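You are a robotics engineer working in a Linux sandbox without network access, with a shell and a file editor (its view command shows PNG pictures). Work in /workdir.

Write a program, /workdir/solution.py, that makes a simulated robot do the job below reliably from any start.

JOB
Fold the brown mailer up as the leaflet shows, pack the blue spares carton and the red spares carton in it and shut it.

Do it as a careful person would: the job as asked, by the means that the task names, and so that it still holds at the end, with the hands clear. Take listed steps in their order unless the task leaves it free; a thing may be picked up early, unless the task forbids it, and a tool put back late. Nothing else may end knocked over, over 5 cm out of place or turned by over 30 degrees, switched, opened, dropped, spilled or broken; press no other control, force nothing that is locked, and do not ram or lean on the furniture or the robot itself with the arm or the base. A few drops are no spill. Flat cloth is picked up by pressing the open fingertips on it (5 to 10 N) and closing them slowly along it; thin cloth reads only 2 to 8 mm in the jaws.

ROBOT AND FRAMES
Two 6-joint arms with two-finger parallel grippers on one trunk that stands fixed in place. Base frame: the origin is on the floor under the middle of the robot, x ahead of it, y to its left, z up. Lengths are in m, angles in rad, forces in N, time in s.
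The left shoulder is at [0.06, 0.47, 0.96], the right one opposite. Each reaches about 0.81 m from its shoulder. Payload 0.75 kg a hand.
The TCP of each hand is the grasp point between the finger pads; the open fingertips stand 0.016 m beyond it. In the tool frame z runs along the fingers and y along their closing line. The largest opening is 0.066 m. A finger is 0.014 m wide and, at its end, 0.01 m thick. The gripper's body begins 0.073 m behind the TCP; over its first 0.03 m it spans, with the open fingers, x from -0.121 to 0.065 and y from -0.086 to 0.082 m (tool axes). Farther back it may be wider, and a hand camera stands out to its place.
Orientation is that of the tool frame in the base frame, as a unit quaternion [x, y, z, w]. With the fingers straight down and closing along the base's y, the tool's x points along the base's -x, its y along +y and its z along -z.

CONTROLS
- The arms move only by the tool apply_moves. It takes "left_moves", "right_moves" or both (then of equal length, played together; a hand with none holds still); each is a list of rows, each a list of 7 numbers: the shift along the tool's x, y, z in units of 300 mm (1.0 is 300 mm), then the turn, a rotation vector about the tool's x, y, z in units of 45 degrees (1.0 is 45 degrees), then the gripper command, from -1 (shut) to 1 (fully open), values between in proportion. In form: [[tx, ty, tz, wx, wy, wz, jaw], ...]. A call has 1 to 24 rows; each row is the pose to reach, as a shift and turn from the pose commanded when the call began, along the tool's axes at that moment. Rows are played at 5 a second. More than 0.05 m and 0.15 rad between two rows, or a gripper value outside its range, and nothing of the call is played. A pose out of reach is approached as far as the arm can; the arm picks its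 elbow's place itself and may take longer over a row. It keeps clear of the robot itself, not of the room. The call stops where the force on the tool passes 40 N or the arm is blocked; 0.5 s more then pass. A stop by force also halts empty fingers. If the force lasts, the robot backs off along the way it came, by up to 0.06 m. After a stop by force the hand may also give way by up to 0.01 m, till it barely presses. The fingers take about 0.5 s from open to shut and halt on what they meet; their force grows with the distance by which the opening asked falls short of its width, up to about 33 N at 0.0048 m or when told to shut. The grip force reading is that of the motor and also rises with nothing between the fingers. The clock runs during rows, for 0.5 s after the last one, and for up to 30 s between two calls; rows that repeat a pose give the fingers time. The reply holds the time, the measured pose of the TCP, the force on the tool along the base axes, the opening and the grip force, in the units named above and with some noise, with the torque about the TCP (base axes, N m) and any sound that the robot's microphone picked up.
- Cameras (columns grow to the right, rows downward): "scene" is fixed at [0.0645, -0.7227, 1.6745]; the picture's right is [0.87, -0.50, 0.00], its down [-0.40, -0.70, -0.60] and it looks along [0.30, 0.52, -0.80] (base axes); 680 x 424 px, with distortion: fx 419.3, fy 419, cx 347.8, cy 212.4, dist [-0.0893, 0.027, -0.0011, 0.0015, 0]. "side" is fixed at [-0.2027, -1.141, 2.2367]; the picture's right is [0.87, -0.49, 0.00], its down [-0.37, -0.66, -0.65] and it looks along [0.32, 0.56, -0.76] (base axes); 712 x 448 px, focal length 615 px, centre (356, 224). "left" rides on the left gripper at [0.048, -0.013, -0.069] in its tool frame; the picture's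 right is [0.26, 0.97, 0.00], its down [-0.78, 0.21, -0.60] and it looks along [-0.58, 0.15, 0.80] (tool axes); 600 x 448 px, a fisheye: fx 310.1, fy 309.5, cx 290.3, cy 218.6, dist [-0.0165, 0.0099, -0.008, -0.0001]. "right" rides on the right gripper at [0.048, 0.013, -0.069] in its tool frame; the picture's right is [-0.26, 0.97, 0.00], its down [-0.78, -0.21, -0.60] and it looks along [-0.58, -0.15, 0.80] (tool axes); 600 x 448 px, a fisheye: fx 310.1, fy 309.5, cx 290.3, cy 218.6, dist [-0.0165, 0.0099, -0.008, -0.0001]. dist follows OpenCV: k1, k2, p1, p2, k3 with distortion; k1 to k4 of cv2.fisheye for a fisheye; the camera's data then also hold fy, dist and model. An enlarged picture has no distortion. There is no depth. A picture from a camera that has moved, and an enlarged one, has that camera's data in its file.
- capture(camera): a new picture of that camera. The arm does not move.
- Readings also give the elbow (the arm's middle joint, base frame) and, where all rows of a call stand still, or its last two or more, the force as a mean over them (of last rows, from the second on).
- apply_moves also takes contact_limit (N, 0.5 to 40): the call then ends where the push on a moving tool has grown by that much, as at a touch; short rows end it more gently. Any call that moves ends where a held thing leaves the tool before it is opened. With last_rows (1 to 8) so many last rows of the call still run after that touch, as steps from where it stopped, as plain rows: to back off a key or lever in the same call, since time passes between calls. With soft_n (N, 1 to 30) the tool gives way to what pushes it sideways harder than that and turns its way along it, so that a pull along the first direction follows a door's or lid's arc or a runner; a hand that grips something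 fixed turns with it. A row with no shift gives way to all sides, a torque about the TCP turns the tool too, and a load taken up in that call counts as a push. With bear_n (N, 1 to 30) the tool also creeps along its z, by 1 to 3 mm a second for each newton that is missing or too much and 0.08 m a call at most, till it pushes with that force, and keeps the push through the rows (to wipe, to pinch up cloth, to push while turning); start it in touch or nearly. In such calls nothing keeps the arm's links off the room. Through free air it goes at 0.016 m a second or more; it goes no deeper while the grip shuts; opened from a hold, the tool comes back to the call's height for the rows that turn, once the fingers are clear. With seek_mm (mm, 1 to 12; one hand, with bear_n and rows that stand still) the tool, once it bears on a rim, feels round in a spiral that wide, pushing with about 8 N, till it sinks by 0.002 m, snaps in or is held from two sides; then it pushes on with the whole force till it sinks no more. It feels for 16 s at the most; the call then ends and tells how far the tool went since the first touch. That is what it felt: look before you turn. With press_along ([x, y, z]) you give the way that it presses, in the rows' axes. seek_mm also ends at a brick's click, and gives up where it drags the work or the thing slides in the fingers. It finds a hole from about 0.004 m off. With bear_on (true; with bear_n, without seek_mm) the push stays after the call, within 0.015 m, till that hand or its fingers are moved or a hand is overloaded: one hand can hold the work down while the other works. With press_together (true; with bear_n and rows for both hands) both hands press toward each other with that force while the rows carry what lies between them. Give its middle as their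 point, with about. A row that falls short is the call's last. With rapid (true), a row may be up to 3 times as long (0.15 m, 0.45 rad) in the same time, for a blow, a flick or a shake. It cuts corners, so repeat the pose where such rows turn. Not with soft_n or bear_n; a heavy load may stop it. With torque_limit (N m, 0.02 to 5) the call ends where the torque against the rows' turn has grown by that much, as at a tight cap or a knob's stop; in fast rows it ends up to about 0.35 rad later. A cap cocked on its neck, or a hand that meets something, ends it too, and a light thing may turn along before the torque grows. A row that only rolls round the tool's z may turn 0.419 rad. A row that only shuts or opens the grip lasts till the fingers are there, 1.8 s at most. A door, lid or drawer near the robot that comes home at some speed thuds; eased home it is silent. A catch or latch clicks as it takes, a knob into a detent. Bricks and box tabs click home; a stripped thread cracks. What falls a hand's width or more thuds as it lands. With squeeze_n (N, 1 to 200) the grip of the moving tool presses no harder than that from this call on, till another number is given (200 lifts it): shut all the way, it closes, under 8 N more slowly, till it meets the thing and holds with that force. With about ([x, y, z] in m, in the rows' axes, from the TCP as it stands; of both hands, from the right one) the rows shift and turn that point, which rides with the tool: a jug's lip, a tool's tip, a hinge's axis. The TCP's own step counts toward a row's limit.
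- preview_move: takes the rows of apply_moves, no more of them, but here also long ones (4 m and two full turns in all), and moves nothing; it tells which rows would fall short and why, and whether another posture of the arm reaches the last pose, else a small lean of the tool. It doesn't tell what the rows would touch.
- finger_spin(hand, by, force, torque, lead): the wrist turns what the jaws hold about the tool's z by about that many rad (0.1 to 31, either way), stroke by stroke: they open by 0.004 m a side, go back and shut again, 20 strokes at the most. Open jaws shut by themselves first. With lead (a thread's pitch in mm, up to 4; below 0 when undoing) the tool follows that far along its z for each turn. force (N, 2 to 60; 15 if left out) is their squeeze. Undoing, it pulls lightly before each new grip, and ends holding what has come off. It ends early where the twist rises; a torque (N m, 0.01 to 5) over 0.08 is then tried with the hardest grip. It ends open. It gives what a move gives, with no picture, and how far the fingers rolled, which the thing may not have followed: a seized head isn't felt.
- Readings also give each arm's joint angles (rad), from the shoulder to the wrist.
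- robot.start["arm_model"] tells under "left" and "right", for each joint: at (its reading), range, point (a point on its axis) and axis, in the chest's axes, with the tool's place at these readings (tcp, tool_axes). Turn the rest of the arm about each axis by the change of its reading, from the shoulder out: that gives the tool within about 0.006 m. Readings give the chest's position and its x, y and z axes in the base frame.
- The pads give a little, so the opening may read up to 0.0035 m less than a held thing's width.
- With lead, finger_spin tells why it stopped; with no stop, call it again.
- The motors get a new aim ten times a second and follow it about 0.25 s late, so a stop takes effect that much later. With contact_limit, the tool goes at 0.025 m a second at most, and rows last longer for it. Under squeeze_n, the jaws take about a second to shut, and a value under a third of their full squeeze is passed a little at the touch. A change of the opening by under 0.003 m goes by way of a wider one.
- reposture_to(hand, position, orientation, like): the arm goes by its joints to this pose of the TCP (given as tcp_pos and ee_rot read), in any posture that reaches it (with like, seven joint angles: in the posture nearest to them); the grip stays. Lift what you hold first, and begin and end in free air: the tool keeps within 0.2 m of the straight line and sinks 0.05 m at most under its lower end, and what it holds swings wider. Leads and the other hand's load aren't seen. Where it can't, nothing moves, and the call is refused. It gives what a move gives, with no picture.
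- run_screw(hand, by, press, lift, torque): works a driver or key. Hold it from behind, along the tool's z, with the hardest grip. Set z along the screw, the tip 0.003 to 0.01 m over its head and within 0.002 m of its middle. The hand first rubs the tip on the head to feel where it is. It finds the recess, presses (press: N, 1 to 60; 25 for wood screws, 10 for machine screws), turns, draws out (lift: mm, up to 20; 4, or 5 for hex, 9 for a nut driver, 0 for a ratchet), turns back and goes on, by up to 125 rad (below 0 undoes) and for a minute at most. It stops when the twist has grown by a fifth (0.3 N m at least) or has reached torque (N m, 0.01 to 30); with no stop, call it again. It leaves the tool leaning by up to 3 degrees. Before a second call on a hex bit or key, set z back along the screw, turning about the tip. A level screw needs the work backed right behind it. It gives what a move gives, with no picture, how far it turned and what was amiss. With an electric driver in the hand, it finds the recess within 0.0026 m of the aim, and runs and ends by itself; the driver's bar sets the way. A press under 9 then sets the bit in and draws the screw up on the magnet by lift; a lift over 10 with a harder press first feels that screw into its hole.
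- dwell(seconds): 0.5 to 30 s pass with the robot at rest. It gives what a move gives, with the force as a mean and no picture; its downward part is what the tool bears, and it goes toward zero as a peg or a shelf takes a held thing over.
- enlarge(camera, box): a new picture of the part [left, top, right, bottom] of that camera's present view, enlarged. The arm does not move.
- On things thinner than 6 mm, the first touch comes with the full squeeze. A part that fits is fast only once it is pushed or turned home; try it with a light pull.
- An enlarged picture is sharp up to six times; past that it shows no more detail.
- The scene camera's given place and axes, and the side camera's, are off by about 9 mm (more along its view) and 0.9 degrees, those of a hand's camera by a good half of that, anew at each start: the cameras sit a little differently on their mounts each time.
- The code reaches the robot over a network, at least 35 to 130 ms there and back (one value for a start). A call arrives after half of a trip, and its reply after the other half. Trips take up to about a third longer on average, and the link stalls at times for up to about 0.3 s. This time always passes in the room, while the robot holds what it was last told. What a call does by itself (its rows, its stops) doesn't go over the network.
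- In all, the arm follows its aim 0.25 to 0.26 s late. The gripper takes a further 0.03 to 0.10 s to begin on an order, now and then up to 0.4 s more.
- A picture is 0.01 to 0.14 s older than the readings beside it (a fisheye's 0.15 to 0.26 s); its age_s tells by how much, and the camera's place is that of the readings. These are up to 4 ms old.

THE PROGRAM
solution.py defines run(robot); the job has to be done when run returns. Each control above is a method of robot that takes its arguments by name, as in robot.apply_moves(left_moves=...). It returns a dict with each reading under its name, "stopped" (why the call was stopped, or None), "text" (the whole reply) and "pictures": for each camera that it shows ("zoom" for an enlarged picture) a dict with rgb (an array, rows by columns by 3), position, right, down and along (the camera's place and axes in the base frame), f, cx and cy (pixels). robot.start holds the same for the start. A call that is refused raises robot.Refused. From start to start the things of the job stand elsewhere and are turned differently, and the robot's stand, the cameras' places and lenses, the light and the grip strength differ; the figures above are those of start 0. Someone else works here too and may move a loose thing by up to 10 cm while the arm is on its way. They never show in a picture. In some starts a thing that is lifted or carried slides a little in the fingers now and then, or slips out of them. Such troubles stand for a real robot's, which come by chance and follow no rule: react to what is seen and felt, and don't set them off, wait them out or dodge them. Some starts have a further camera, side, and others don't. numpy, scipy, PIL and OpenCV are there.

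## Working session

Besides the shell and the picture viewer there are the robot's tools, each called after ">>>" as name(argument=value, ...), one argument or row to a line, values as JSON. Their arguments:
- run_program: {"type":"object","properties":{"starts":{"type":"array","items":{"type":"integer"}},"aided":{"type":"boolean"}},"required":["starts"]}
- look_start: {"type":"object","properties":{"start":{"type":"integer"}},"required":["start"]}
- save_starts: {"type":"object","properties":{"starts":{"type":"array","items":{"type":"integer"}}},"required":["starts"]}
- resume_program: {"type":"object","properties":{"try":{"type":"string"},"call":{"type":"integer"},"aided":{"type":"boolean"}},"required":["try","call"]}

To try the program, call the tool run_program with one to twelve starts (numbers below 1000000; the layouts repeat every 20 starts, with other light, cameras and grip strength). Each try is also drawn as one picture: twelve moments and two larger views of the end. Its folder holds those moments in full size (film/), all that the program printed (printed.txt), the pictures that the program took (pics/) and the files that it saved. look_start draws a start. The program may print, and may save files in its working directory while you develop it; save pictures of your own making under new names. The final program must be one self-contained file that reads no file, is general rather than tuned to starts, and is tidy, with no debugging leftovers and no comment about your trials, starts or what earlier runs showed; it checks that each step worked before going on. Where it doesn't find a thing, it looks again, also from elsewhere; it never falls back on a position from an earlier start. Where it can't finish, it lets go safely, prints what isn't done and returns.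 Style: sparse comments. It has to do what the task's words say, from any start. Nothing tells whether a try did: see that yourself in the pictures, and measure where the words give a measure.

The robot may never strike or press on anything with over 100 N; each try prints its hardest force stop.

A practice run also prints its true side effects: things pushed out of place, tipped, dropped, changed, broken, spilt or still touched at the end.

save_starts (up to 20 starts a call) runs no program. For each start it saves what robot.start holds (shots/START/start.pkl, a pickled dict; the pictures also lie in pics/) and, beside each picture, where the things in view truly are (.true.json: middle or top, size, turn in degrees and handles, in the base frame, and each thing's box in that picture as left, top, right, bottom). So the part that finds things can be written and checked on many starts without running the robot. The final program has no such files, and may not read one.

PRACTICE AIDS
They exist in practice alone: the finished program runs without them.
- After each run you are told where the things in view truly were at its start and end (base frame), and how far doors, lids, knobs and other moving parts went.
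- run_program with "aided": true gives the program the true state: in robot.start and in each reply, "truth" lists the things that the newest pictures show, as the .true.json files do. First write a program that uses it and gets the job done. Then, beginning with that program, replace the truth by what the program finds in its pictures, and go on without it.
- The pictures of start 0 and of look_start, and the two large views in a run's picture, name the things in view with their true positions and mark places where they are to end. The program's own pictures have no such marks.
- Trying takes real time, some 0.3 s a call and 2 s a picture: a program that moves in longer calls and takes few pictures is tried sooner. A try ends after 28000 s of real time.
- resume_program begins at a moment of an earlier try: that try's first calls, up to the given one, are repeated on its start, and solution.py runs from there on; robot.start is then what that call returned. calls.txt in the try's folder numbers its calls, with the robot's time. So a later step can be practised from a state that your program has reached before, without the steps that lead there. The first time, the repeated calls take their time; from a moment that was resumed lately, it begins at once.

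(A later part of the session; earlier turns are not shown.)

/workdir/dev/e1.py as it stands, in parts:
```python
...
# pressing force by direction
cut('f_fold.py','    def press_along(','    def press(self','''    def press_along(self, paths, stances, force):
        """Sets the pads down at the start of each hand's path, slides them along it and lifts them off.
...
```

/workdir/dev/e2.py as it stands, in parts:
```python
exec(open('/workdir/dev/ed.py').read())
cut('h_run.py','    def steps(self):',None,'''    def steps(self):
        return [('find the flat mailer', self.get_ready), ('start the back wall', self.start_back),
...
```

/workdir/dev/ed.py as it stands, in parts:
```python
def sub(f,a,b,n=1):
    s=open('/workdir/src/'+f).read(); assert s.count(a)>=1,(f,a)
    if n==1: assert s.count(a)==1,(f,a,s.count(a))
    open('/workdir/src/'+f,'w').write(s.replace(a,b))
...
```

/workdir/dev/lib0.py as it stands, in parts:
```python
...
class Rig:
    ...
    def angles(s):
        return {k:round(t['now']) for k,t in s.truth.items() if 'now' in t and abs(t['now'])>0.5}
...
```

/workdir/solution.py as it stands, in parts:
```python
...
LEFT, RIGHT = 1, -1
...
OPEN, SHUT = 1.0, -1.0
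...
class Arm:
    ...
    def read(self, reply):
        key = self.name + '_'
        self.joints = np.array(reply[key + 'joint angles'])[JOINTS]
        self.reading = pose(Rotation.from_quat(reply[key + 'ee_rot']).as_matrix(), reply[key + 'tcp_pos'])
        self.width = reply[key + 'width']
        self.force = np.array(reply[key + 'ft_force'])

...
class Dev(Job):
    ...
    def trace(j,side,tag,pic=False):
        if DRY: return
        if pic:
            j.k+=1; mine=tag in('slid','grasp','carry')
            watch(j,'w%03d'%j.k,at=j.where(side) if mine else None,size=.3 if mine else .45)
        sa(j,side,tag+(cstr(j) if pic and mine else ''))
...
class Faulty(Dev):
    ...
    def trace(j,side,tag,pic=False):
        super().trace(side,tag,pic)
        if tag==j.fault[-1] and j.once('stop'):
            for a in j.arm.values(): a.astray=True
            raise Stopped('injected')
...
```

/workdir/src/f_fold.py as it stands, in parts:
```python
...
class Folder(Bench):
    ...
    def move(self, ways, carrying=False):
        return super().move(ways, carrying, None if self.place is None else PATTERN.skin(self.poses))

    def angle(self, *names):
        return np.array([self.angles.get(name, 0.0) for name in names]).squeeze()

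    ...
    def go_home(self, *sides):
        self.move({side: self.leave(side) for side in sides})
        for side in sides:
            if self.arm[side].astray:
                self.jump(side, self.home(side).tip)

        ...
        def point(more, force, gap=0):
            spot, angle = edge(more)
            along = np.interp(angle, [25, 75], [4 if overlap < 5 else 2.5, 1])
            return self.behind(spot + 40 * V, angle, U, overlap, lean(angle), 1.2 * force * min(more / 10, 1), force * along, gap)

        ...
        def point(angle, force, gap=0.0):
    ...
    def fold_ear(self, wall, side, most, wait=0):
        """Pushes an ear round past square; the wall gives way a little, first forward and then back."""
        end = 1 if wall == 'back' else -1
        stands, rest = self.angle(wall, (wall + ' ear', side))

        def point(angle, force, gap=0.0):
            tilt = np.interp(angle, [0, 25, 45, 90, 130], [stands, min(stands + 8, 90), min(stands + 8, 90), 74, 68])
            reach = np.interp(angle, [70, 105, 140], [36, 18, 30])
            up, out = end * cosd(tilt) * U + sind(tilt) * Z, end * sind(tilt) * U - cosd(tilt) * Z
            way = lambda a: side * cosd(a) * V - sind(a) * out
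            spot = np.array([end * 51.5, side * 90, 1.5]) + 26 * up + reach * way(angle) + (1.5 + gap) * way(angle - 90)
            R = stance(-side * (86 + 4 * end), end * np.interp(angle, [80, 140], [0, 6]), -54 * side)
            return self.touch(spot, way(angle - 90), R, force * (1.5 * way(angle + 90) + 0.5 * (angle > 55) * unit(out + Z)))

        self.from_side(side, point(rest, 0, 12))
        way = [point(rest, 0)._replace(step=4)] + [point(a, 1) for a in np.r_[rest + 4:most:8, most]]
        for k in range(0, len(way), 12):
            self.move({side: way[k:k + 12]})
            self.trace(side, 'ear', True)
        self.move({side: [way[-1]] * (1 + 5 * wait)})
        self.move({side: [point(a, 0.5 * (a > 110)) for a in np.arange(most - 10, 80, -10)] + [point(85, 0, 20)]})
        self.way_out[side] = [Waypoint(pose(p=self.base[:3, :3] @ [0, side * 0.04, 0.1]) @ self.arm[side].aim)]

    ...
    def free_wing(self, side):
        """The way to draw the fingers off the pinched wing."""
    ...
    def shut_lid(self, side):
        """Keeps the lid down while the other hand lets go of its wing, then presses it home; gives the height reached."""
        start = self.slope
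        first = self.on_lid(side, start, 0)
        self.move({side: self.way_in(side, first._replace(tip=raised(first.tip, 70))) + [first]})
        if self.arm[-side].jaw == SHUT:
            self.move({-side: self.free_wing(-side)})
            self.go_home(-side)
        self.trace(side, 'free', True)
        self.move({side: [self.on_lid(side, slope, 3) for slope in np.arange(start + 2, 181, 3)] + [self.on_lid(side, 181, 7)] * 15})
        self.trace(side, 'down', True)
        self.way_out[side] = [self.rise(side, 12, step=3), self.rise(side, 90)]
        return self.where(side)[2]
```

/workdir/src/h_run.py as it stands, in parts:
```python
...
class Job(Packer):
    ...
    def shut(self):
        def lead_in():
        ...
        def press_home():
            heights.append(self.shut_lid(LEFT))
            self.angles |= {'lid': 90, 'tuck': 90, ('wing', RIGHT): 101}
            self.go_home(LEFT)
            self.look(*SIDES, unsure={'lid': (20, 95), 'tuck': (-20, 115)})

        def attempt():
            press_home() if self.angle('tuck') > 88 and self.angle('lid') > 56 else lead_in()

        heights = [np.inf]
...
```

```bash
cd /workdir; cp -r src src_ctx13a; python3 - <<'E'
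exec(open('/workdir/dev/ed.py').read())
sub('h_run.py',"""            self.angles |= {'lid': 90, 'tuck': 90, ('wing', RIGHT): 101}
""","""            self.angles.update(lid=90, tuck=90)
""")
sub('h_run.py',"""            press_home() if self.angle('tuck') > 88 and self.angle('lid') > 56 else lead_in()
""","""            # A lid that no hand leads stays down only if its tuck is in.
            tucked = self.angle('lid') > 56 and (self.angle('tuck') > 88 or self.arm[RIGHT].jaw != SHUT)
            press_home() if tucked else lead_in()
""")
sub('f_fold.py',"""            self.move({-side: self.free_wing(-side)})
            self.go_home(-side)
""","""            self.move({-side: self.free_wing(-side)})
            self.angles['wing', -side] = 101
            self.go_home(-side)
""")
sub('f_fold.py',"""        way = [point(rest, 0)._replace(step=4)] + [point(a, 1) for a in np.r_[rest + 4:most:8, most]]
        for k in range(0, len(way), 12):
            self.move({side: way[k:k + 12]})
            self.trace(side, 'ear', True)
        self.move({side: [way[-1]] * (1 + 5 * wait)})
""","""        self.move({side: [point(rest, 0)._replace(step=4)] + [point(a, 1) for a in np.r_[rest + 4:most:8, [most] * (4 + 5 * wait)]]})
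        self.trace(side, 'ear', True)
""")
E
dev/mk.sh all; python3 dev/dry2.py 0,6 2>&1 | tail -8; dev/fin.sh; grep -n "why\|trace" solution.py; awk 'length>150' solution.py | wc -l
```

```text
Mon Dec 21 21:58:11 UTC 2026
  #  > slide_to red -1 f24/l20 [436, -104]
  #  > stow red 5.9 -32.0
start 6 [0.43 0.15 2.53] [ 0.38 -0.14  1.19] [ 0.56 -0.12 -2.36]
  #  > drag [425, 87, 1581]
  #  > drag [394, 103, 631]
  #  > drag [389, 112, 349]
  #  > stow blue 1.19 32
  #  > stow red 0.79 -32.0
1972 solution.py
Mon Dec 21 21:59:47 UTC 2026
334:        except self.robot.Refused as why:
335:            raise Stopped('the robot refused: %s' % why) from why
1966:        except Failed as why:
1967:            print('Given up: %s. Not done: %s.' % (why, ', '.join(words for words, _ in steps[k:])))
1
```

>>> run_program(
  starts=[600,601,602,603,604,605,606,608,609,610,611,613],
)

```text
start 600: the program ran to its end; ended at 913 s after 321 calls; force stops 0; side effects: none; picture: runs/075_start600/film.png
truly, at the start (base frame, m): brown mailer middle [0.394, 0.149, 0.741], turned -70.0 degrees; blue spares carton middle [0.54, -0.163, 0.748], turned 89.0 degrees; brown mailer inside top [0.397, 0.15, 0.743], turned -70.0 degrees; red spares carton middle [0.564, -0.001, 0.748], turned 158.0 degrees; brown mailer left lid wing middle [0.509, 0.3, 0.741], turned to 0.0 degrees (shut 90.0, open 0.0); brown mailer left back ear middle [0.43, 0.282, 0.741], turned to 0.0 degrees (shut 90.0, open 0.0); folded orange t-shirt middle [0.384, 0.495, 0.771], turned -89.0 degrees; brown mailer lid middle [0.544, 0.203, 0.741], turned to -0.0 degrees (shut 90.0, open 0.0); brown mailer left wall top middle [0.341, 0.295, 0.741], turned to -0.0 degrees (shut 90.0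, open 0.0); brown mailer left outer wall middle [0.352, 0.264, 0.741], turned to -0.0 degrees (shut 90.0, open 0.0); brown mailer left inner wall middle [0.33, 0.324, 0.741], turned to -0.0 degrees (shut 90.0, open 0.0); brown mailer back wall middle [0.469, 0.176, 0.741], turned to -0.0 degrees (shut 90.0, open 0.0); brown mailer tuck flap middle [0.614, 0.229, 0.741], turned to -0.0 degrees (shut 90.0, open 0.0); folded orange t-shirt middle [0.393, 0.499, 0.75], turned -91.0 degrees; brown mailer right front ear middle [0.357, 0.016, 0.741], turned to -0.0 degrees (shut 90.0, open 0.0); brown mailer right inner wall middle [0.457, -0.026, 0.741], turned to -0.0 degrees (shut 90.0, open 0.0)
truly, at the end (base frame, m): brown mailer middle [0.366, 0.059, 0.741], turned -86.0 degrees; blue spares carton middle [0.352, 0.091, 0.751], turned 4.0 degrees; brown mailer inside top [0.37, 0.059, 0.743], turned -86.0 degrees; red spares carton middle [0.357, 0.022, 0.751], turned -176.0 degrees; brown mailer right wall top middle [0.372, -0.031, 0.8], turned to 79.9 degrees (shut 90.0, open 0.0); brown mailer left wall top middle [0.36, 0.149, 0.8], turned to 82.4 degrees (shut 90.0, open 0.0); brown mailer right outer wall middle [0.372, -0.034, 0.771], turned to 89.6 degrees (shut 90.0, open 0.0); brown mailer right front ear middle [0.339, -0.033, 0.772], turned to 89.5 degrees (shut 90.0, open 0.0); brown mailer right inner wall middle [0.371, -0.027, 0.773], turned to 99.3 degrees (shut 90.0, open 0.0); brown mailer right lid wing middle [0.372, -0.018, 0.777], turned to 103.3 degrees (shut 90.0, open 0.0); brown mailer right back ear middle [0.4, -0.029, 0.769], turned to 89.5 degrees (shut 90.0, open 0.0); brown mailer left outer wall middle [0.36, 0.152, 0.771],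 turned to 89.6 degrees (shut 90.0, open 0.0); brown mailer left front ear middle [0.327, 0.147, 0.772], turned to 89.4 degrees (shut 90.0, open 0.0); brown mailer left inner wall middle [0.36, 0.145, 0.772], turned to 96.8 degrees (shut 90.0, open 0.0); brown mailer left lid wing middle [0.361, 0.137, 0.776], turned to 100.2 degrees (shut 90.0, open 0.0); brown mailer left back ear middle [0.388, 0.151, 0.769], turned to 89.5 degrees (shut 90.0, open 0.0)
truly, parts that move: brown mailer left lid wing turns from 90 (shut) to 0 (open) degrees: 0 at the start, 0 to 172 on the way, 100.2 at the end; brown mailer left back ear turns from 90 (shut) to 0 (open) degrees: 0 at the start, -18.3 to 165.5 on the way, 89.5 at the end; brown mailer lid turns from 90 (shut) to 0 (open) degrees: -0 at the start, -0.1 to 91.4 on the way, 91.3 at the end; brown mailer left wall top turns from 90 (shut) to 0 (open) degrees: -0 at the start, -0.4 to 83.4 on the way, 82.4 at the end; brown mailer left outer wall turns from 90 (shut) to 0 (open) degrees: -0 at the start, -0.1 to 90.6 on the way, 89.6 at the end; brown mailer left inner wall turns from 90 (shut) to 0 (open) degrees: -0 at the start, -0 to 102 on the way, 96.8 at the end; brown mailer back wall turns from 90 (shut) to 0 (open) degrees: -0 at the start, -0 to 144.5 on the way, 91.3 at the end; brown mailer tuck flap turns from 90 (shut) to 0 (open) degrees: -0 at the start, -0 to 116.2 on the way, 88 at the end
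The mailer is folded, packed and shut.

start 601: the program ran to its end; ended at 919 s after 310 calls; force stops 0; side effects: none; picture: runs/075_start601/film.png
truly, at the start (base frame, m): brown mailer middle [0.385, 0.196, 0.741], turned -85.0 degrees; blue spares carton middle [0.545, -0.174, 0.748], turned -113.0 degrees; brown mailer inside top [0.389, 0.196, 0.743], turned -85.0 degrees; red spares carton middle [0.545, -0.029, 0.748], turned 107.0 degrees; brown mailer right inner wall middle [0.403, 0.01, 0.741], turned to -0.0 degrees (shut 90.0, open 0.0); brown mailer right wall top middle [0.4, 0.042, 0.741], turned to -0.0 degrees (shut 90.0, open 0.0); brown mailer right front ear middle [0.317, 0.076, 0.741], turned to -0.0 degrees (shut 90.0, open 0.0); brown mailer left back ear middle [0.453, 0.315, 0.741], turned to 0.0 degrees (shut 90.0, open 0.0); brown mailer left outer wall middle [0.373, 0.318, 0.741], turned to -0.0 degrees (shut 90.0, open 0.0); brown mailer right outer wall middle [0.397, 0.074, 0.741], turned to -0.0 degrees (shut 90.0, open 0.0); brown mailer left wall top middle [0.37, 0.35, 0.741], turned to -0.0 degrees (shut 90.0, open 0.0); brown mailer left inner wall middle [0.367, 0.381, 0.741], turned to -0.0 degrees (shut 90.0, open 0.0); brown mailer back wall middle [0.465, 0.204, 0.741], turned to -0.0 degrees (shut 90.0, open 0.0); brown mailer left lid wing middle [0.534, 0.314, 0.741], turned to 0.0 degrees (shut 90.0, open 0.0); brown mailer left front ear middle [0.295, 0.3, 0.741], turned to -0.0 degrees (shut 90.0, open 0.0); brown mailer lid middle [0.544, 0.211, 0.741], turned to -0.0 degrees (shut 90.0, open 0.0)
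truly, at the end (base frame, m): brown mailer middle [0.369, 0.07, 0.741], turned -88.0 degrees; blue spares carton middle [0.358, 0.102, 0.751], turned -178.0 degrees; brown mailer inside top [0.373, 0.07, 0.743], turned -88.0 degrees; red spares carton middle [0.359, 0.036, 0.751], turned 2.0 degrees; brown mailer left wall top middle [0.366, 0.16, 0.8], turned to 80.0 degrees (shut 90.0, open 0.0); brown mailer right wall top middle [0.373, -0.02, 0.8], turned to 83.0 degrees (shut 90.0, open 0.0); brown mailer left outer wall middle [0.366, 0.164, 0.771], turned to 89.6 degrees (shut 90.0, open 0.0); brown mailer left front ear middle [0.333, 0.159, 0.772], turned to 89.4 degrees (shut 90.0, open 0.0); brown mailer left inner wall middle [0.366, 0.156, 0.772], turned to 99.2 degrees (shut 90.0, open 0.0); brown mailer right outer wall middle [0.373, -0.023, 0.771], turned to 89.5 degrees (shut 90.0, open 0.0); brown mailer left lid wing middle [0.367, 0.148, 0.776], turned to 100.3 degrees (shut 90.0, open 0.0); brown mailer right front ear middle [0.34, -0.021, 0.772], turned to 89.5 degrees (shut 90.0, open 0.0); brown mailer right inner wall middle [0.373, -0.016, 0.772], turned to 96.3 degrees (shut 90.0, open 0.0); brown mailer right lid wing middle [0.373, -0.007, 0.777], turned to 103.3 degrees (shut 90.0, open 0.0); brown mailer left back ear middle [0.394, 0.161, 0.769], turned to 89.5 degrees (shut 90.0, open 0.0); brown mailer right back ear middle [0.401, -0.019, 0.769], turned to 89.5 degrees (shut 90.0, open 0.0)
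truly, parts that move: brown mailer right inner wall turns from 90 (shut) to 0 (open) degrees: -0 at the start, -0 to 100.8 on the way, 96.3 at the end; brown mailer right wall top turns from 90 (shut) to 0 (open) degrees: -0 at the start, -0.5 to 90.3 on the way, 83 at the end; brown mailer right front ear turns from 90 (shut) to 0 (open) degrees: -0 at the start, -27.9 to 172 on the way, 89.5 at the end; brown mailer left back ear turns from 90 (shut) to 0 (open) degrees: 0 at the start, -18.9 to 162 on the way, 89.5 at the end; brown mailer left outer wall turns from 90 (shut) to 0 (open) degrees: -0 at the start, -0.1 to 90.7 on the way, 89.6 at the end; brown mailer right outer wall turns from 90 (shut) to 0 (open) degrees: -0 at the start, -0.8 to 90.7 on the way, 89.5 at the end; brown mailer left wall top turns from 90 (shut) to 0 (open) degrees: -0 at the start, -0.4 to 89.9 on the way, 80 at the end; brown mailer left inner wall turns from 90 (shut) to 0 (open) degrees: -0 at the start, -0 to 109.2 on the way, 99.2 at the end
The mailer is folded, packed and shut.

start 602: the program ran to its end; ended at 914 s after 310 calls; force stops 0; side effects: none; picture: runs/075_start602/film.png
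truly, at the start (base frame, m): brown mailer middle [0.348, 0.133, 0.741], turned -55.0 degrees; blue spares carton middle [0.419, -0.15, 0.748], turned 30.0 degrees; brown mailer inside top [0.351, 0.135, 0.743], turned -55.0 degrees; red spares carton middle [0.581, -0.14, 0.748], turned 97.0 degrees; brown mailer back wall middle [0.414, 0.179, 0.741], turned to -0.0 degrees (shut 90.0, open 0.0); brown mailer left back ear middle [0.349, 0.27, 0.741], turned to 0.0 degrees (shut 90.0, open 0.0); brown mailer left lid wing middle [0.421, 0.309, 0.741], turned to 0.0 degrees (shut 90.0, open 0.0); brown mailer lid middle [0.479, 0.224, 0.741], turned to -0.0 degrees (shut 90.0, open 0.0); brown mailer left outer wall middle [0.278, 0.234, 0.741], turned to -0.0 degrees (shut 90.0, open 0.0); brown mailer left wall top middle [0.26, 0.26, 0.741], turned to -0.0 degrees (shut 90.0, open 0.0); wing jig middle [0.539, -0.67, 0.763], turned -90.0 degrees; brown mailer tuck flap middle [0.541, 0.267, 0.741], turned to -0.0 degrees (shut 90.0, open 0.0); brown mailer left inner wall middle [0.242, 0.286, 0.741], turned to -0.0 degrees (shut 90.0, open 0.0); brown mailer right back ear middle [0.477, 0.086, 0.741], turned to 0.0 degrees (shut 90.0, open 0.0); brown mailer right lid wing middle [0.538, 0.139, 0.741], turned to 0.0 degrees (shut 90.0, open 0.0); brown mailer left front ear middle [0.219, 0.18, 0.741], turned to -0.0 degrees (shut 90.0, open 0.0)
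truly, at the end (base frame, m): brown mailer middle [0.364, 0.069, 0.741], turned -89.0 degrees; blue spares carton middle [0.352, 0.095, 0.751], turned 4.0 degrees; brown mailer inside top [0.368, 0.069, 0.743], turned -89.0 degrees; red spares carton middle [0.354, 0.033, 0.751], turned 7.0 degrees; brown mailer left wall top middle [0.363, 0.159, 0.8], turned to 79.8 degrees (shut 90.0, open 0.0); brown mailer right wall top middle [0.366, -0.022, 0.8], turned to 79.0 degrees (shut 90.0, open 0.0); brown mailer left outer wall middle [0.363, 0.162, 0.771], turned to 89.6 degrees (shut 90.0, open 0.0); brown mailer left front ear middle [0.33, 0.158, 0.772], turned to 89.4 degrees (shut 90.0, open 0.0); brown mailer left inner wall middle [0.363, 0.155, 0.773], turned to 99.4 degrees (shut 90.0, open 0.0); brown mailer left lid wing middle [0.364, 0.147, 0.776], turned to 99.9 degrees (shut 90.0, open 0.0); brown mailer right outer wall middle [0.366, -0.025, 0.771], turned to 89.6 degrees (shut 90.0, open 0.0); brown mailer left back ear middle [0.391, 0.159, 0.769], turned to 89.5 degrees (shut 90.0, open 0.0); brown mailer right inner wall middle [0.366, -0.018, 0.773], turned to 100.2 degrees (shut 90.0, open 0.0); brown mailer right front ear middle [0.333, -0.022, 0.772], turned to 89.4 degrees (shut 90.0, open 0.0); brown mailer right lid wing middle [0.367, -0.009, 0.777], turned to 103.3 degrees (shut 90.0, open 0.0); brown mailer right back ear middle [0.395, -0.021, 0.769], turned to 89.5 degrees (shut 90.0, open 0.0)
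truly, parts that move: brown mailer back wall turns from 90 (shut) to 0 (open) degrees: -0 at the start, -0 to 145.2 on the way, 91.3 at the end; brown mailer left back ear turns from 90 (shut) to 0 (open) degrees: 0 at the start, -20.3 to 161.8 on the way, 89.5 at the end; brown mailer left lid wing turns from 90 (shut) to 0 (open) degrees: 0 at the start, 0 to 172 on the way, 99.9 at the end; brown mailer lid turns from 90 (shut) to 0 (open) degrees: -0 at the start, -0 to 91.4 on the way, 91.3 at the end; brown mailer left outer wall turns from 90 (shut) to 0 (open) degrees: -0 at the start, -0.1 to 90.7 on the way, 89.6 at the end; brown mailer left wall top turns from 90 (shut) to 0 (open) degrees: -0 at the start, -0.4 to 81.9 on the way, 79.8 at the end; brown mailer tuck flap turns from 90 (shut) to 0 (open) degrees: -0 at the start, -0 to 116.2 on the way, 88 at the end; brown mailer left inner wall turns from 90 (shut) to 0 (open) degrees: -0 at the start, -0 to 107.7 on the way, 99.4 at the end
The mailer is folded, packed and shut.

start 603: the program ran to its end; ended at 947 s after 341 calls; force stops 0; side effects: none; picture: runs/075_start603/film.png
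truly, at the start (base frame, m): brown mailer middle [0.448, 0.164, 0.741], turned -71.0 degrees; blue spares carton middle [0.406, -0.142, 0.748], turned -35.0 degrees; brown mailer inside top [0.452, 0.165, 0.743], turned -71.0 degrees; red spares carton middle [0.627, -0.076, 0.748], turned 154.0 degrees; wing jig middle [0.539, -0.67, 0.763], turned -90.0 degrees; brown mailer left outer wall middle [0.407, 0.28, 0.741], turned to -0.0 degrees (shut 90.0, open 0.0); brown mailer left wall top middle [0.397, 0.31, 0.741], turned to -0.0 degrees (shut 90.0, open 0.0); brown mailer left inner wall middle [0.386, 0.34, 0.741], turned to -0.0 degrees (shut 90.0, open 0.0); brown mailer left front ear middle [0.336, 0.244, 0.741], turned to -0.0 degrees (shut 90.0, open 0.0); brown mailer left back ear middle [0.485, 0.296, 0.741], turned to 0.0 degrees (shut 90.0, open 0.0); brown mailer front wall middle [0.372, 0.138, 0.741], turned to 0.0 degrees (shut 90.0, open 0.0); brown mailer back wall middle [0.524, 0.191, 0.741], turned to -0.0 degrees (shut 90.0, open 0.0); brown mailer left lid wing middle [0.565, 0.314, 0.741], turned to 0.0 degrees (shut 90.0, open 0.0); folded orange t-shirt middle [0.385, 0.495, 0.771], turned -89.0 degrees; spruce spar middle [0.7, -0.67, 0.761], turned -90.0 degrees; brown mailer lid middle [0.598, 0.217, 0.741], turned to -0.0 degrees (shut 90.0, open 0.0)
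truly, at the end (base frame, m): brown mailer middle [0.37, 0.071, 0.741], turned -92.0 degrees; blue spares carton middle [0.36, 0.104, 0.751], turned -3.0 degrees; brown mailer inside top [0.374, 0.071, 0.743], turned -92.0 degrees; brown mailer left wall top middle [0.373, 0.161, 0.8], turned to 79.0 degrees (shut 90.0, open 0.0); brown mailer right wall top middle [0.368, -0.019, 0.8], turned to 80.4 degrees (shut 90.0, open 0.0); brown mailer left outer wall middle [0.373, 0.165, 0.771], turned to 89.6 degrees (shut 90.0, open 0.0); brown mailer left front ear middle [0.34, 0.162, 0.772], turned to 89.4 degrees (shut 90.0, open 0.0); brown mailer left inner wall middle [0.373, 0.158, 0.773], turned to 100.2 degrees (shut 90.0, open 0.0); brown mailer right outer wall middle [0.368, -0.022, 0.771], turned to 89.6 degrees (shut 90.0, open 0.0); brown mailer left lid wing middle [0.374, 0.15, 0.776], turned to 99.9 degrees (shut 90.0, open 0.0); brown mailer right front ear middle [0.335, -0.018, 0.772], turned to 89.7 degrees (shut 90.0, open 0.0); brown mailer right inner wall middle [0.368, -0.015, 0.772], turned to 98.7 degrees (shut 90.0, open 0.0); brown mailer left back ear middle [0.402, 0.161, 0.769], turned to 89.5 degrees (shut 90.0, open 0.0); brown mailer right lid wing middle [0.369, -0.006, 0.777], turned to 103.3 degrees (shut 90.0, open 0.0); brown mailer right back ear middle [0.396, -0.02, 0.769], turned to 89.5 degrees (shut 90.0, open 0.0); brown mailer lid middle [0.371, 0.071, 0.797], turned to 91.3 degrees (shut 90.0, open 0.0)
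truly, parts that move: brown mailer left outer wall turns from 90 (shut) to 0 (open) degrees: -0 at the start, -0 to 90.7 on the way, 89.6 at the end; brown mailer left wall top turns from 90 (shut) to 0 (open) degrees: -0 at the start, -0.4 to 87.6 on the way, 79 at the end; brown mailer left inner wall turns from 90 (shut) to 0 (open) degrees: -0 at the start, -0 to 107.5 on the way, 100.2 at the end; brown mailer left front ear turns from 90 (shut) to 0 (open) degrees: -0 at the start, -31.6 to 167.2 on the way, 89.4 at the end; brown mailer left back ear turns from 90 (shut) to 0 (open) degrees: 0 at the start, -15.5 to 165.4 on the way, 89.5 at the end; brown mailer front wall turns from 90 (shut) to 0 (open) degrees: 0 at the start, 0 to 147.8 on the way, 82.4 at the end; brown mailer back wall turns from 90 (shut) to 0 (open) degrees: -0 at the start, -0 to 143.5 on the way, 91.3 at the end; brown mailer left lid wing turns from 90 (shut) to 0 (open) degrees: 0 at the start, 0 to 172 on the way, 99.9 at the end
The mailer is folded, packed and shut.

start 604: the program ran to its end; ended at 1058 s after 379 calls; force stops 2, the hardest at 40 N; side effects: none; picture: runs/075_start604/film.png
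truly, at the start (base frame, m): brown mailer middle [0.318, 0.09, 0.741], turned -91.0 degrees; blue spares carton middle [0.46, -0.129, 0.748], turned 98.0 degrees; brown mailer inside top [0.322, 0.09, 0.743], turned -91.0 degrees; red spares carton middle [0.529, -0.168, 0.748], turned -59.0 degrees; brown mailer left back ear middle [0.399, 0.201, 0.741], turned to 0.0 degrees (shut 90.0, open 0.0); brown mailer back wall middle [0.398, 0.088, 0.741], turned to -0.0 degrees (shut 90.0, open 0.0); brown mailer left outer wall middle [0.321, 0.213, 0.741], turned to -0.0 degrees (shut 90.0, open 0.0); brown mailer left lid wing middle [0.48, 0.19, 0.741], turned to 0.0 degrees (shut 90.0, open 0.0); brown mailer left wall top middle [0.321, 0.245, 0.741], turned to -0.0 degrees (shut 90.0, open 0.0); brown mailer lid middle [0.477, 0.087, 0.741], turned to -0.0 degrees (shut 90.0, open 0.0); brown mailer left inner wall middle [0.322, 0.277, 0.741], turned to -0.0 degrees (shut 90.0, open 0.0); brown mailer left front ear middle [0.241, 0.205, 0.741], turned to -0.0 degrees (shut 90.0, open 0.0); brown mailer front wall middle [0.237, 0.092, 0.741], turned to -0.0 degrees (shut 90.0, open 0.0); brown mailer tuck flap middle [0.552, 0.085, 0.741], turned to -0.0 degrees (shut 90.0, open 0.0); brown mailer right back ear middle [0.394, -0.024, 0.741], turned to 0.0 degrees (shut 90.0, open 0.0); brown mailer right inner wall middle [0.313, -0.096, 0.741], turned to -0.0 degrees (shut 90.0, open 0.0)
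truly, at the end (base frame, m): brown mailer middle [0.37, 0.068, 0.741], turned -89.0 degrees; blue spares carton middle [0.362, 0.036, 0.751], turned 1.0 degrees; brown mailer inside top [0.374, 0.068, 0.743], turned -89.0 degrees; red spares carton middle [0.357, 0.1, 0.751], turned 179.0 degrees; brown mailer left wall top middle [0.369, 0.158, 0.8], turned to 83.5 degrees (shut 90.0, open 0.0); brown mailer right wall top middle [0.372, -0.022, 0.8], turned to 83.3 degrees (shut 90.0, open 0.0); brown mailer left outer wall middle [0.369, 0.162, 0.771], turned to 89.5 degrees (shut 90.0, open 0.0); brown mailer left front ear middle [0.338, 0.158, 0.77], turned to 89.4 degrees (shut 90.0, open 0.0); brown mailer right outer wall middle [0.372, -0.025, 0.771], turned to 89.5 degrees (shut 90.0, open 0.0); brown mailer left inner wall middle [0.369, 0.154, 0.772], turned to 95.8 degrees (shut 90.0, open 0.0); brown mailer left lid wing middle [0.37, 0.146, 0.776], turned to 99.9 degrees (shut 90.0, open 0.0); brown mailer right inner wall middle [0.372, -0.018, 0.772], turned to 95.9 degrees (shut 90.0, open 0.0); brown mailer right front ear middle [0.342, -0.023, 0.77], turned to 89.4 degrees (shut 90.0, open 0.0); brown mailer right lid wing middle [0.373, -0.009, 0.777], turned to 103.3 degrees (shut 90.0, open 0.0); brown mailer left back ear middle [0.397, 0.159, 0.769], turned to 89.5 degrees (shut 90.0, open 0.0); brown mailer right back ear middle [0.401, -0.021, 0.769], turned to 89.5 degrees (shut 90.0, open 0.0)
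truly, parts that move: brown mailer left back ear turns from 90 (shut) to 0 (open) degrees: 0 at the start, -27.8 to 172 on the way, 89.5 at the end; brown mailer back wall turns from 90 (shut) to 0 (open) degrees: -0 at the start, -0 to 148.2 on the way, 91.3 at the end; brown mailer left outer wall turns from 90 (shut) to 0 (open) degrees: -0 at the start, -0.1 to 90.7 on the way, 89.5 at the end; brown mailer left lid wing turns from 90 (shut) to 0 (open) degrees: 0 at the start, 0 to 172 on the way, 99.9 at the end; brown mailer left wall top turns from 90 (shut) to 0 (open) degrees: -0 at the start, -0.6 to 92.3 on the way, 83.5 at the end; brown mailer lid turns from 90 (shut) to 0 (open) degrees: -0 at the start, -0 to 91.4 on the way, 91.3 at the end; brown mailer left inner wall turns from 90 (shut) to 0 (open) degrees: -0 at the start, -0 to 108.9 on the way, 95.8 at the end; brown mailer left front ear turns from 90 (shut) to 0 (open) degrees: -0 at the start, -40 to 170.5 on the way, 89.4 at the end
The mailer is folded, packed and shut.

start 605: the program ran to its end; ended at 998 s after 342 calls; force stops 0; side effects: none; picture: runs/075_start605/film.png
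truly, at the start (base frame, m): brown mailer middle [0.338, 0.092, 0.741], turned -92.0 degrees; blue spares carton middle [0.583, -0.126, 0.748], turned -164.0 degrees; brown mailer inside top [0.342, 0.091, 0.743], turned -92.0 degrees; red spares carton middle [0.487, -0.104, 0.748], turned 35.0 degrees; brown mailer left outer wall middle [0.343, 0.214, 0.741], turned to -0.0 degrees (shut 90.0, open 0.0); brown mailer left front ear middle [0.264, 0.207, 0.741], turned to -0.0 degrees (shut 90.0, open 0.0); brown mailer left wall top middle [0.344, 0.246, 0.741], turned to -0.0 degrees (shut 90.0, open 0.0); brown mailer front wall middle [0.258, 0.095, 0.741], turned to 0.0 degrees (shut 90.0, open 0.0); brown mailer left back ear middle [0.422, 0.201, 0.741], turned to 0.0 degrees (shut 90.0, open 0.0); brown mailer left inner wall middle [0.345, 0.278, 0.741], turned to -0.0 degrees (shut 90.0, open 0.0); brown mailer back wall middle [0.419, 0.089, 0.741], turned to -0.0 degrees (shut 90.0, open 0.0); wing jig middle [0.539, -0.62, 0.763], turned -90.0 degrees; brown mailer left lid wing middle [0.502, 0.189, 0.741], turned to 0.0 degrees (shut 90.0, open 0.0); brown mailer right front ear middle [0.255, -0.018, 0.741], turned to -0.0 degrees (shut 90.0, open 0.0); brown mailer right outer wall middle [0.334, -0.031, 0.741], turned to -0.0 degrees (shut 90.0, open 0.0); brown mailer lid middle [0.498, 0.086, 0.741], turned to -0.0 degrees (shut 90.0, open 0.0)
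truly, at the end (base frame, m): brown mailer middle [0.362, 0.057, 0.741], turned -88.0 degrees; blue spares carton middle [0.35, 0.09, 0.751], turned -178.0 degrees; brown mailer inside top [0.366, 0.057, 0.743], turned -88.0 degrees; red spares carton middle [0.353, 0.023, 0.751], turned 2.0 degrees; brown mailer right wall top middle [0.365, -0.033, 0.8], turned to 82.2 degrees (shut 90.0, open 0.0); brown mailer left wall top middle [0.359, 0.147, 0.8], turned to 81.0 degrees (shut 90.0, open 0.0); brown mailer right outer wall middle [0.365, -0.036, 0.771], turned to 89.6 degrees (shut 90.0, open 0.0); brown mailer right inner wall middle [0.365, -0.029, 0.772], turned to 97.1 degrees (shut 90.0, open 0.0); brown mailer right front ear middle [0.333, -0.034, 0.772], turned to 89.5 degrees (shut 90.0, open 0.0); brown mailer right lid wing middle [0.366, -0.02, 0.777], turned to 103.3 degrees (shut 90.0, open 0.0); brown mailer right back ear middle [0.394, -0.032, 0.769], turned to 89.5 degrees (shut 90.0, open 0.0); brown mailer left outer wall middle [0.359, 0.151, 0.771], turned to 89.6 degrees (shut 90.0, open 0.0); brown mailer left front ear middle [0.326, 0.146, 0.772], turned to 89.4 degrees (shut 90.0, open 0.0); brown mailer left inner wall middle [0.359, 0.144, 0.772], turned to 98.2 degrees (shut 90.0, open 0.0); brown mailer left lid wing middle [0.36, 0.135, 0.776], turned to 100.1 degrees (shut 90.0, open 0.0); brown mailer left back ear middle [0.387, 0.148, 0.769], turned to 89.5 degrees (shut 90.0, open 0.0)
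truly, parts that move: brown mailer left outer wall turns from 90 (shut) to 0 (open) degrees: -0 at the start, -0 to 90.7 on the way, 89.6 at the end; brown mailer left front ear turns from 90 (shut) to 0 (open) degrees: -0 at the start, -27.9 to 168.2 on the way, 89.4 at the end; brown mailer left wall top turns from 90 (shut) to 0 (open) degrees: -0 at the start, -1.1 to 88.3 on the way, 81 at the end; brown mailer front wall turns from 90 (shut) to 0 (open) degrees: 0 at the start, 0 to 146.8 on the way, 82.6 at the end; brown mailer left back ear turns from 90 (shut) to 0 (open) degrees: 0 at the start, -20.7 to 164.3 on the way, 89.5 at the end; brown mailer left inner wall turns from 90 (shut) to 0 (open) degrees: -0 at the start, -0.8 to 106.9 on the way, 98.2 at the end; brown mailer back wall turns from 90 (shut) to 0 (open) degrees: -0 at the start, -0 to 145.4 on the way, 91.3 at the end; brown mailer left lid wing turns from 90 (shut) to 0 (open) degrees: 0 at the start, 0 to 172 on the way, 100.1 at the end
The mailer is folded, packed and shut.

start 606: the program ran to its end; ended at 1022 s after 356 calls; force stops 0; side effects: none; picture: runs/075_start606/film.png
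truly, at the start (base frame, m): brown mailer middle [0.434, 0.153, 0.741], turned 55.0 degrees; blue spares carton middle [0.379, -0.137, 0.748], turned 68.0 degrees; brown mailer inside top [0.43, 0.156, 0.743], turned 55.0 degrees; red spares carton middle [0.558, -0.118, 0.748], turned -135.0 degrees; brown mailer back wall middle [0.367, 0.199, 0.741], turned to -0.0 degrees (shut 90.0, open 0.0); brown mailer right back ear middle [0.433, 0.291, 0.741], turned to 0.0 degrees (shut 90.0, open 0.0); brown mailer lid middle [0.303, 0.244, 0.741], turned to -0.0 degrees (shut 90.0, open 0.0); brown mailer right lid wing middle [0.361, 0.329, 0.741], turned to 0.0 degrees (shut 90.0, open 0.0); brown mailer right outer wall middle [0.504, 0.254, 0.741], turned to -0.0 degrees (shut 90.0, open 0.0); brown mailer right wall top middle [0.522, 0.28, 0.741], turned to -0.0 degrees (shut 90.0, open 0.0); brown mailer tuck flap middle [0.241, 0.287, 0.741], turned to -0.0 degrees (shut 90.0, open 0.0); brown mailer right inner wall middle [0.54, 0.306, 0.741], turned to -0.0 degrees (shut 90.0, open 0.0); brown mailer left back ear middle [0.305, 0.106, 0.741], turned to 0.0 degrees (shut 90.0, open 0.0); brown mailer left lid wing middle [0.244, 0.16, 0.741], turned to 0.0 degrees (shut 90.0, open 0.0); brown mailer front wall middle [0.5, 0.108, 0.741], turned to 0.0 degrees (shut 90.0, open 0.0); brown mailer right front ear middle [0.563, 0.2, 0.741], turned to -0.0 degrees (shut 90.0, open 0.0)
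truly, at the end (base frame, m): brown mailer middle [0.371, 0.039, 0.741], turned -85.0 degrees; blue spares carton middle [0.359, 0.071, 0.751], turned 4.0 degrees; brown mailer inside top [0.375, 0.04, 0.743], turned -85.0 degrees; red spares carton middle [0.364, 0.006, 0.751], turned -175.0 degrees; brown mailer right wall top middle [0.38, -0.05, 0.8], turned to 83.1 degrees (shut 90.0, open 0.0); brown mailer right outer wall middle [0.38, -0.054, 0.771], turned to 89.5 degrees (shut 90.0, open 0.0); brown mailer right inner wall middle [0.379, -0.047, 0.772], turned to 96.1 degrees (shut 90.0, open 0.0); brown mailer right front ear middle [0.347, -0.053, 0.772], turned to 89.4 degrees (shut 90.0, open 0.0); brown mailer right lid wing middle [0.38, -0.037, 0.777], turned to 103.3 degrees (shut 90.0, open 0.0); brown mailer right back ear middle [0.408, -0.048, 0.769], turned to 89.5 degrees (shut 90.0, open 0.0); brown mailer left wall top middle [0.363, 0.129, 0.8], turned to 83.2 degrees (shut 90.0, open 0.0); brown mailer left outer wall middle [0.363, 0.133, 0.771], turned to 89.5 degrees (shut 90.0, open 0.0); brown mailer left front ear middle [0.331, 0.126, 0.772], turned to 89.4 degrees (shut 90.0, open 0.0); brown mailer left inner wall middle [0.363, 0.125, 0.772], turned to 96.1 degrees (shut 90.0, open 0.0); brown mailer left lid wing middle [0.365, 0.118, 0.776], turned to 99.9 degrees (shut 90.0, open 0.0); brown mailer left back ear middle [0.391, 0.132, 0.769], turned to 89.5 degrees (shut 90.0, open 0.0)
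truly, parts that move: brown mailer back wall turns from 90 (shut) to 0 (open) degrees: -0 at the start, -0 to 146.4 on the way, 91.3 at the end; brown mailer right back ear turns from 90 (shut) to 0 (open) degrees: 0 at the start, -23.4 to 165.1 on the way, 89.5 at the end; brown mailer lid turns from 90 (shut) to 0 (open) degrees: -0 at the start, -0 to 91.4 on the way, 91.4 at the end; brown mailer right lid wing turns from 90 (shut) to 0 (open) degrees: 0 at the start, 0 to 172 on the way, 103.3 at the end; brown mailer right outer wall turns from 90 (shut) to 0 (open) degrees: -0 at the start, -0.9 to 90.7 on the way, 89.5 at the end; brown mailer right wall top turns from 90 (shut) to 0 (open) degrees: -0 at the start, -0.4 to 90.6 on the way, 83.1 at the end; brown mailer tuck flap turns from 90 (shut) to 0 (open) degrees: -0 at the start, -0 to 116.2 on the way, 88 at the end; brown mailer right inner wall turns from 90 (shut) to 0 (open) degrees: -0 at the start, -0 to 104 on the way, 96.1 at the end
The mailer is folded, packed and shut.

start 608: the program ran to its end; ended at 1028 s after 364 calls; force stops 0; side effects: none; picture: runs/075_start608/film.png
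truly, at the start (base frame, m): brown mailer middle [0.347, 0.131, 0.741], turned -118.0 degrees; blue spares carton middle [0.654, 0.114, 0.748], turned 162.0 degrees; brown mailer inside top [0.351, 0.129, 0.743], turned -118.0 degrees; red spares carton middle [0.64, -0.075, 0.748], turned 78.0 degrees; wing jig middle [0.539, -0.57, 0.763], turned -90.0 degrees; brown mailer left front ear middle [0.331, 0.267, 0.741], turned to -0.0 degrees (shut 90.0, open 0.0); brown mailer left outer wall middle [0.405, 0.239, 0.741], turned to -0.0 degrees (shut 90.0, open 0.0); brown mailer left wall top middle [0.42, 0.267, 0.741], turned to -0.0 degrees (shut 90.0, open 0.0); brown mailer front wall middle [0.276, 0.169, 0.741], turned to 0.0 degrees (shut 90.0, open 0.0); brown mailer left inner wall middle [0.435, 0.295, 0.741], turned to -0.0 degrees (shut 90.0, open 0.0); brown mailer left back ear middle [0.47, 0.193, 0.741], turned to 0.0 degrees (shut 90.0, open 0.0); brown mailer back wall middle [0.418, 0.093, 0.741], turned to -0.0 degrees (shut 90.0, open 0.0); brown mailer right front ear middle [0.224, 0.069, 0.741], turned to -0.0 degrees (shut 90.0, open 0.0); brown mailer left lid wing middle [0.537, 0.146, 0.741], turned to 0.0 degrees (shut 90.0, open 0.0); brown mailer right outer wall middle [0.289, 0.023, 0.741], turned to -0.0 degrees (shut 90.0, open 0.0); spruce spar middle [0.7, -0.57, 0.761], turned -90.0 degrees
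truly, at the end (base frame, m): brown mailer middle [0.367, 0.075, 0.741], turned -89.0 degrees; blue spares carton middle [0.354, 0.109, 0.751], turned -180.0 degrees; brown mailer inside top [0.371, 0.076, 0.743], turned -89.0 degrees; red spares carton middle [0.354, 0.04, 0.751], turned 1.0 degrees; brown mailer left wall top middle [0.366, 0.166, 0.8], turned to 78.5 degrees (shut 90.0, open 0.0); brown mailer right wall top middle [0.368, -0.015, 0.8], turned to 82.3 degrees (shut 90.0, open 0.0); brown mailer left outer wall middle [0.366, 0.169, 0.771], turned to 89.6 degrees (shut 90.0, open 0.0); brown mailer left front ear middle [0.333, 0.165, 0.772], turned to 89.4 degrees (shut 90.0, open 0.0); brown mailer left inner wall middle [0.366, 0.162, 0.773], turned to 100.6 degrees (shut 90.0, open 0.0); brown mailer left lid wing middle [0.367, 0.154, 0.776], turned to 99.8 degrees (shut 90.0, open 0.0); brown mailer right outer wall middle [0.368, -0.018, 0.771], turned to 89.6 degrees (shut 90.0, open 0.0); brown mailer left back ear middle [0.394, 0.166, 0.769], turned to 89.5 degrees (shut 90.0, open 0.0); brown mailer right inner wall middle [0.368, -0.011, 0.772], turned to 97.0 degrees (shut 90.0, open 0.0); brown mailer right front ear middle [0.335, -0.015, 0.772], turned to 89.4 degrees (shut 90.0, open 0.0); brown mailer right lid wing middle [0.369, -0.002, 0.777], turned to 103.3 degrees (shut 90.0, open 0.0); brown mailer right back ear middle [0.396, -0.014, 0.769], turned to 89.5 degrees (shut 90.0, open 0.0)
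truly, parts that move: brown mailer left front ear turns from 90 (shut) to 0 (open) degrees: -0 at the start, -29.9 to 165.9 on the way, 89.4 at the end; brown mailer left outer wall turns from 90 (shut) to 0 (open) degrees: -0 at the start, -0 to 90.6 on the way, 89.6 at the end; brown mailer left wall top turns from 90 (shut) to 0 (open) degrees: -0 at the start, -0.4 to 85 on the way, 78.5 at the end; brown mailer front wall turns from 90 (shut) to 0 (open) degrees: 0 at the start, 0 to 147.4 on the way, 82.7 at the end; brown mailer left inner wall turns from 90 (shut) to 0 (open) degrees: -0 at the start, -0 to 108.2 on the way, 100.6 at the end; brown mailer left back ear turns from 90 (shut) to 0 (open) degrees: 0 at the start, -18.1 to 168.5 on the way, 89.5 at the end; brown mailer back wall turns from 90 (shut) to 0 (open) degrees: -0 at the start, -0 to 144.4 on the way, 91.3 at the end; brown mailer right front ear turns from 90 (shut) to 0 (open) degrees: -0 at the start, -29.9 to 172 on the way, 89.4 at the end
The mailer is folded, packed and shut.

start 609: the program ran to its end; ended at 1007 s after 348 calls; force stops 1, the hardest at 40 N; side effects: none; picture: runs/075_start609/film.png
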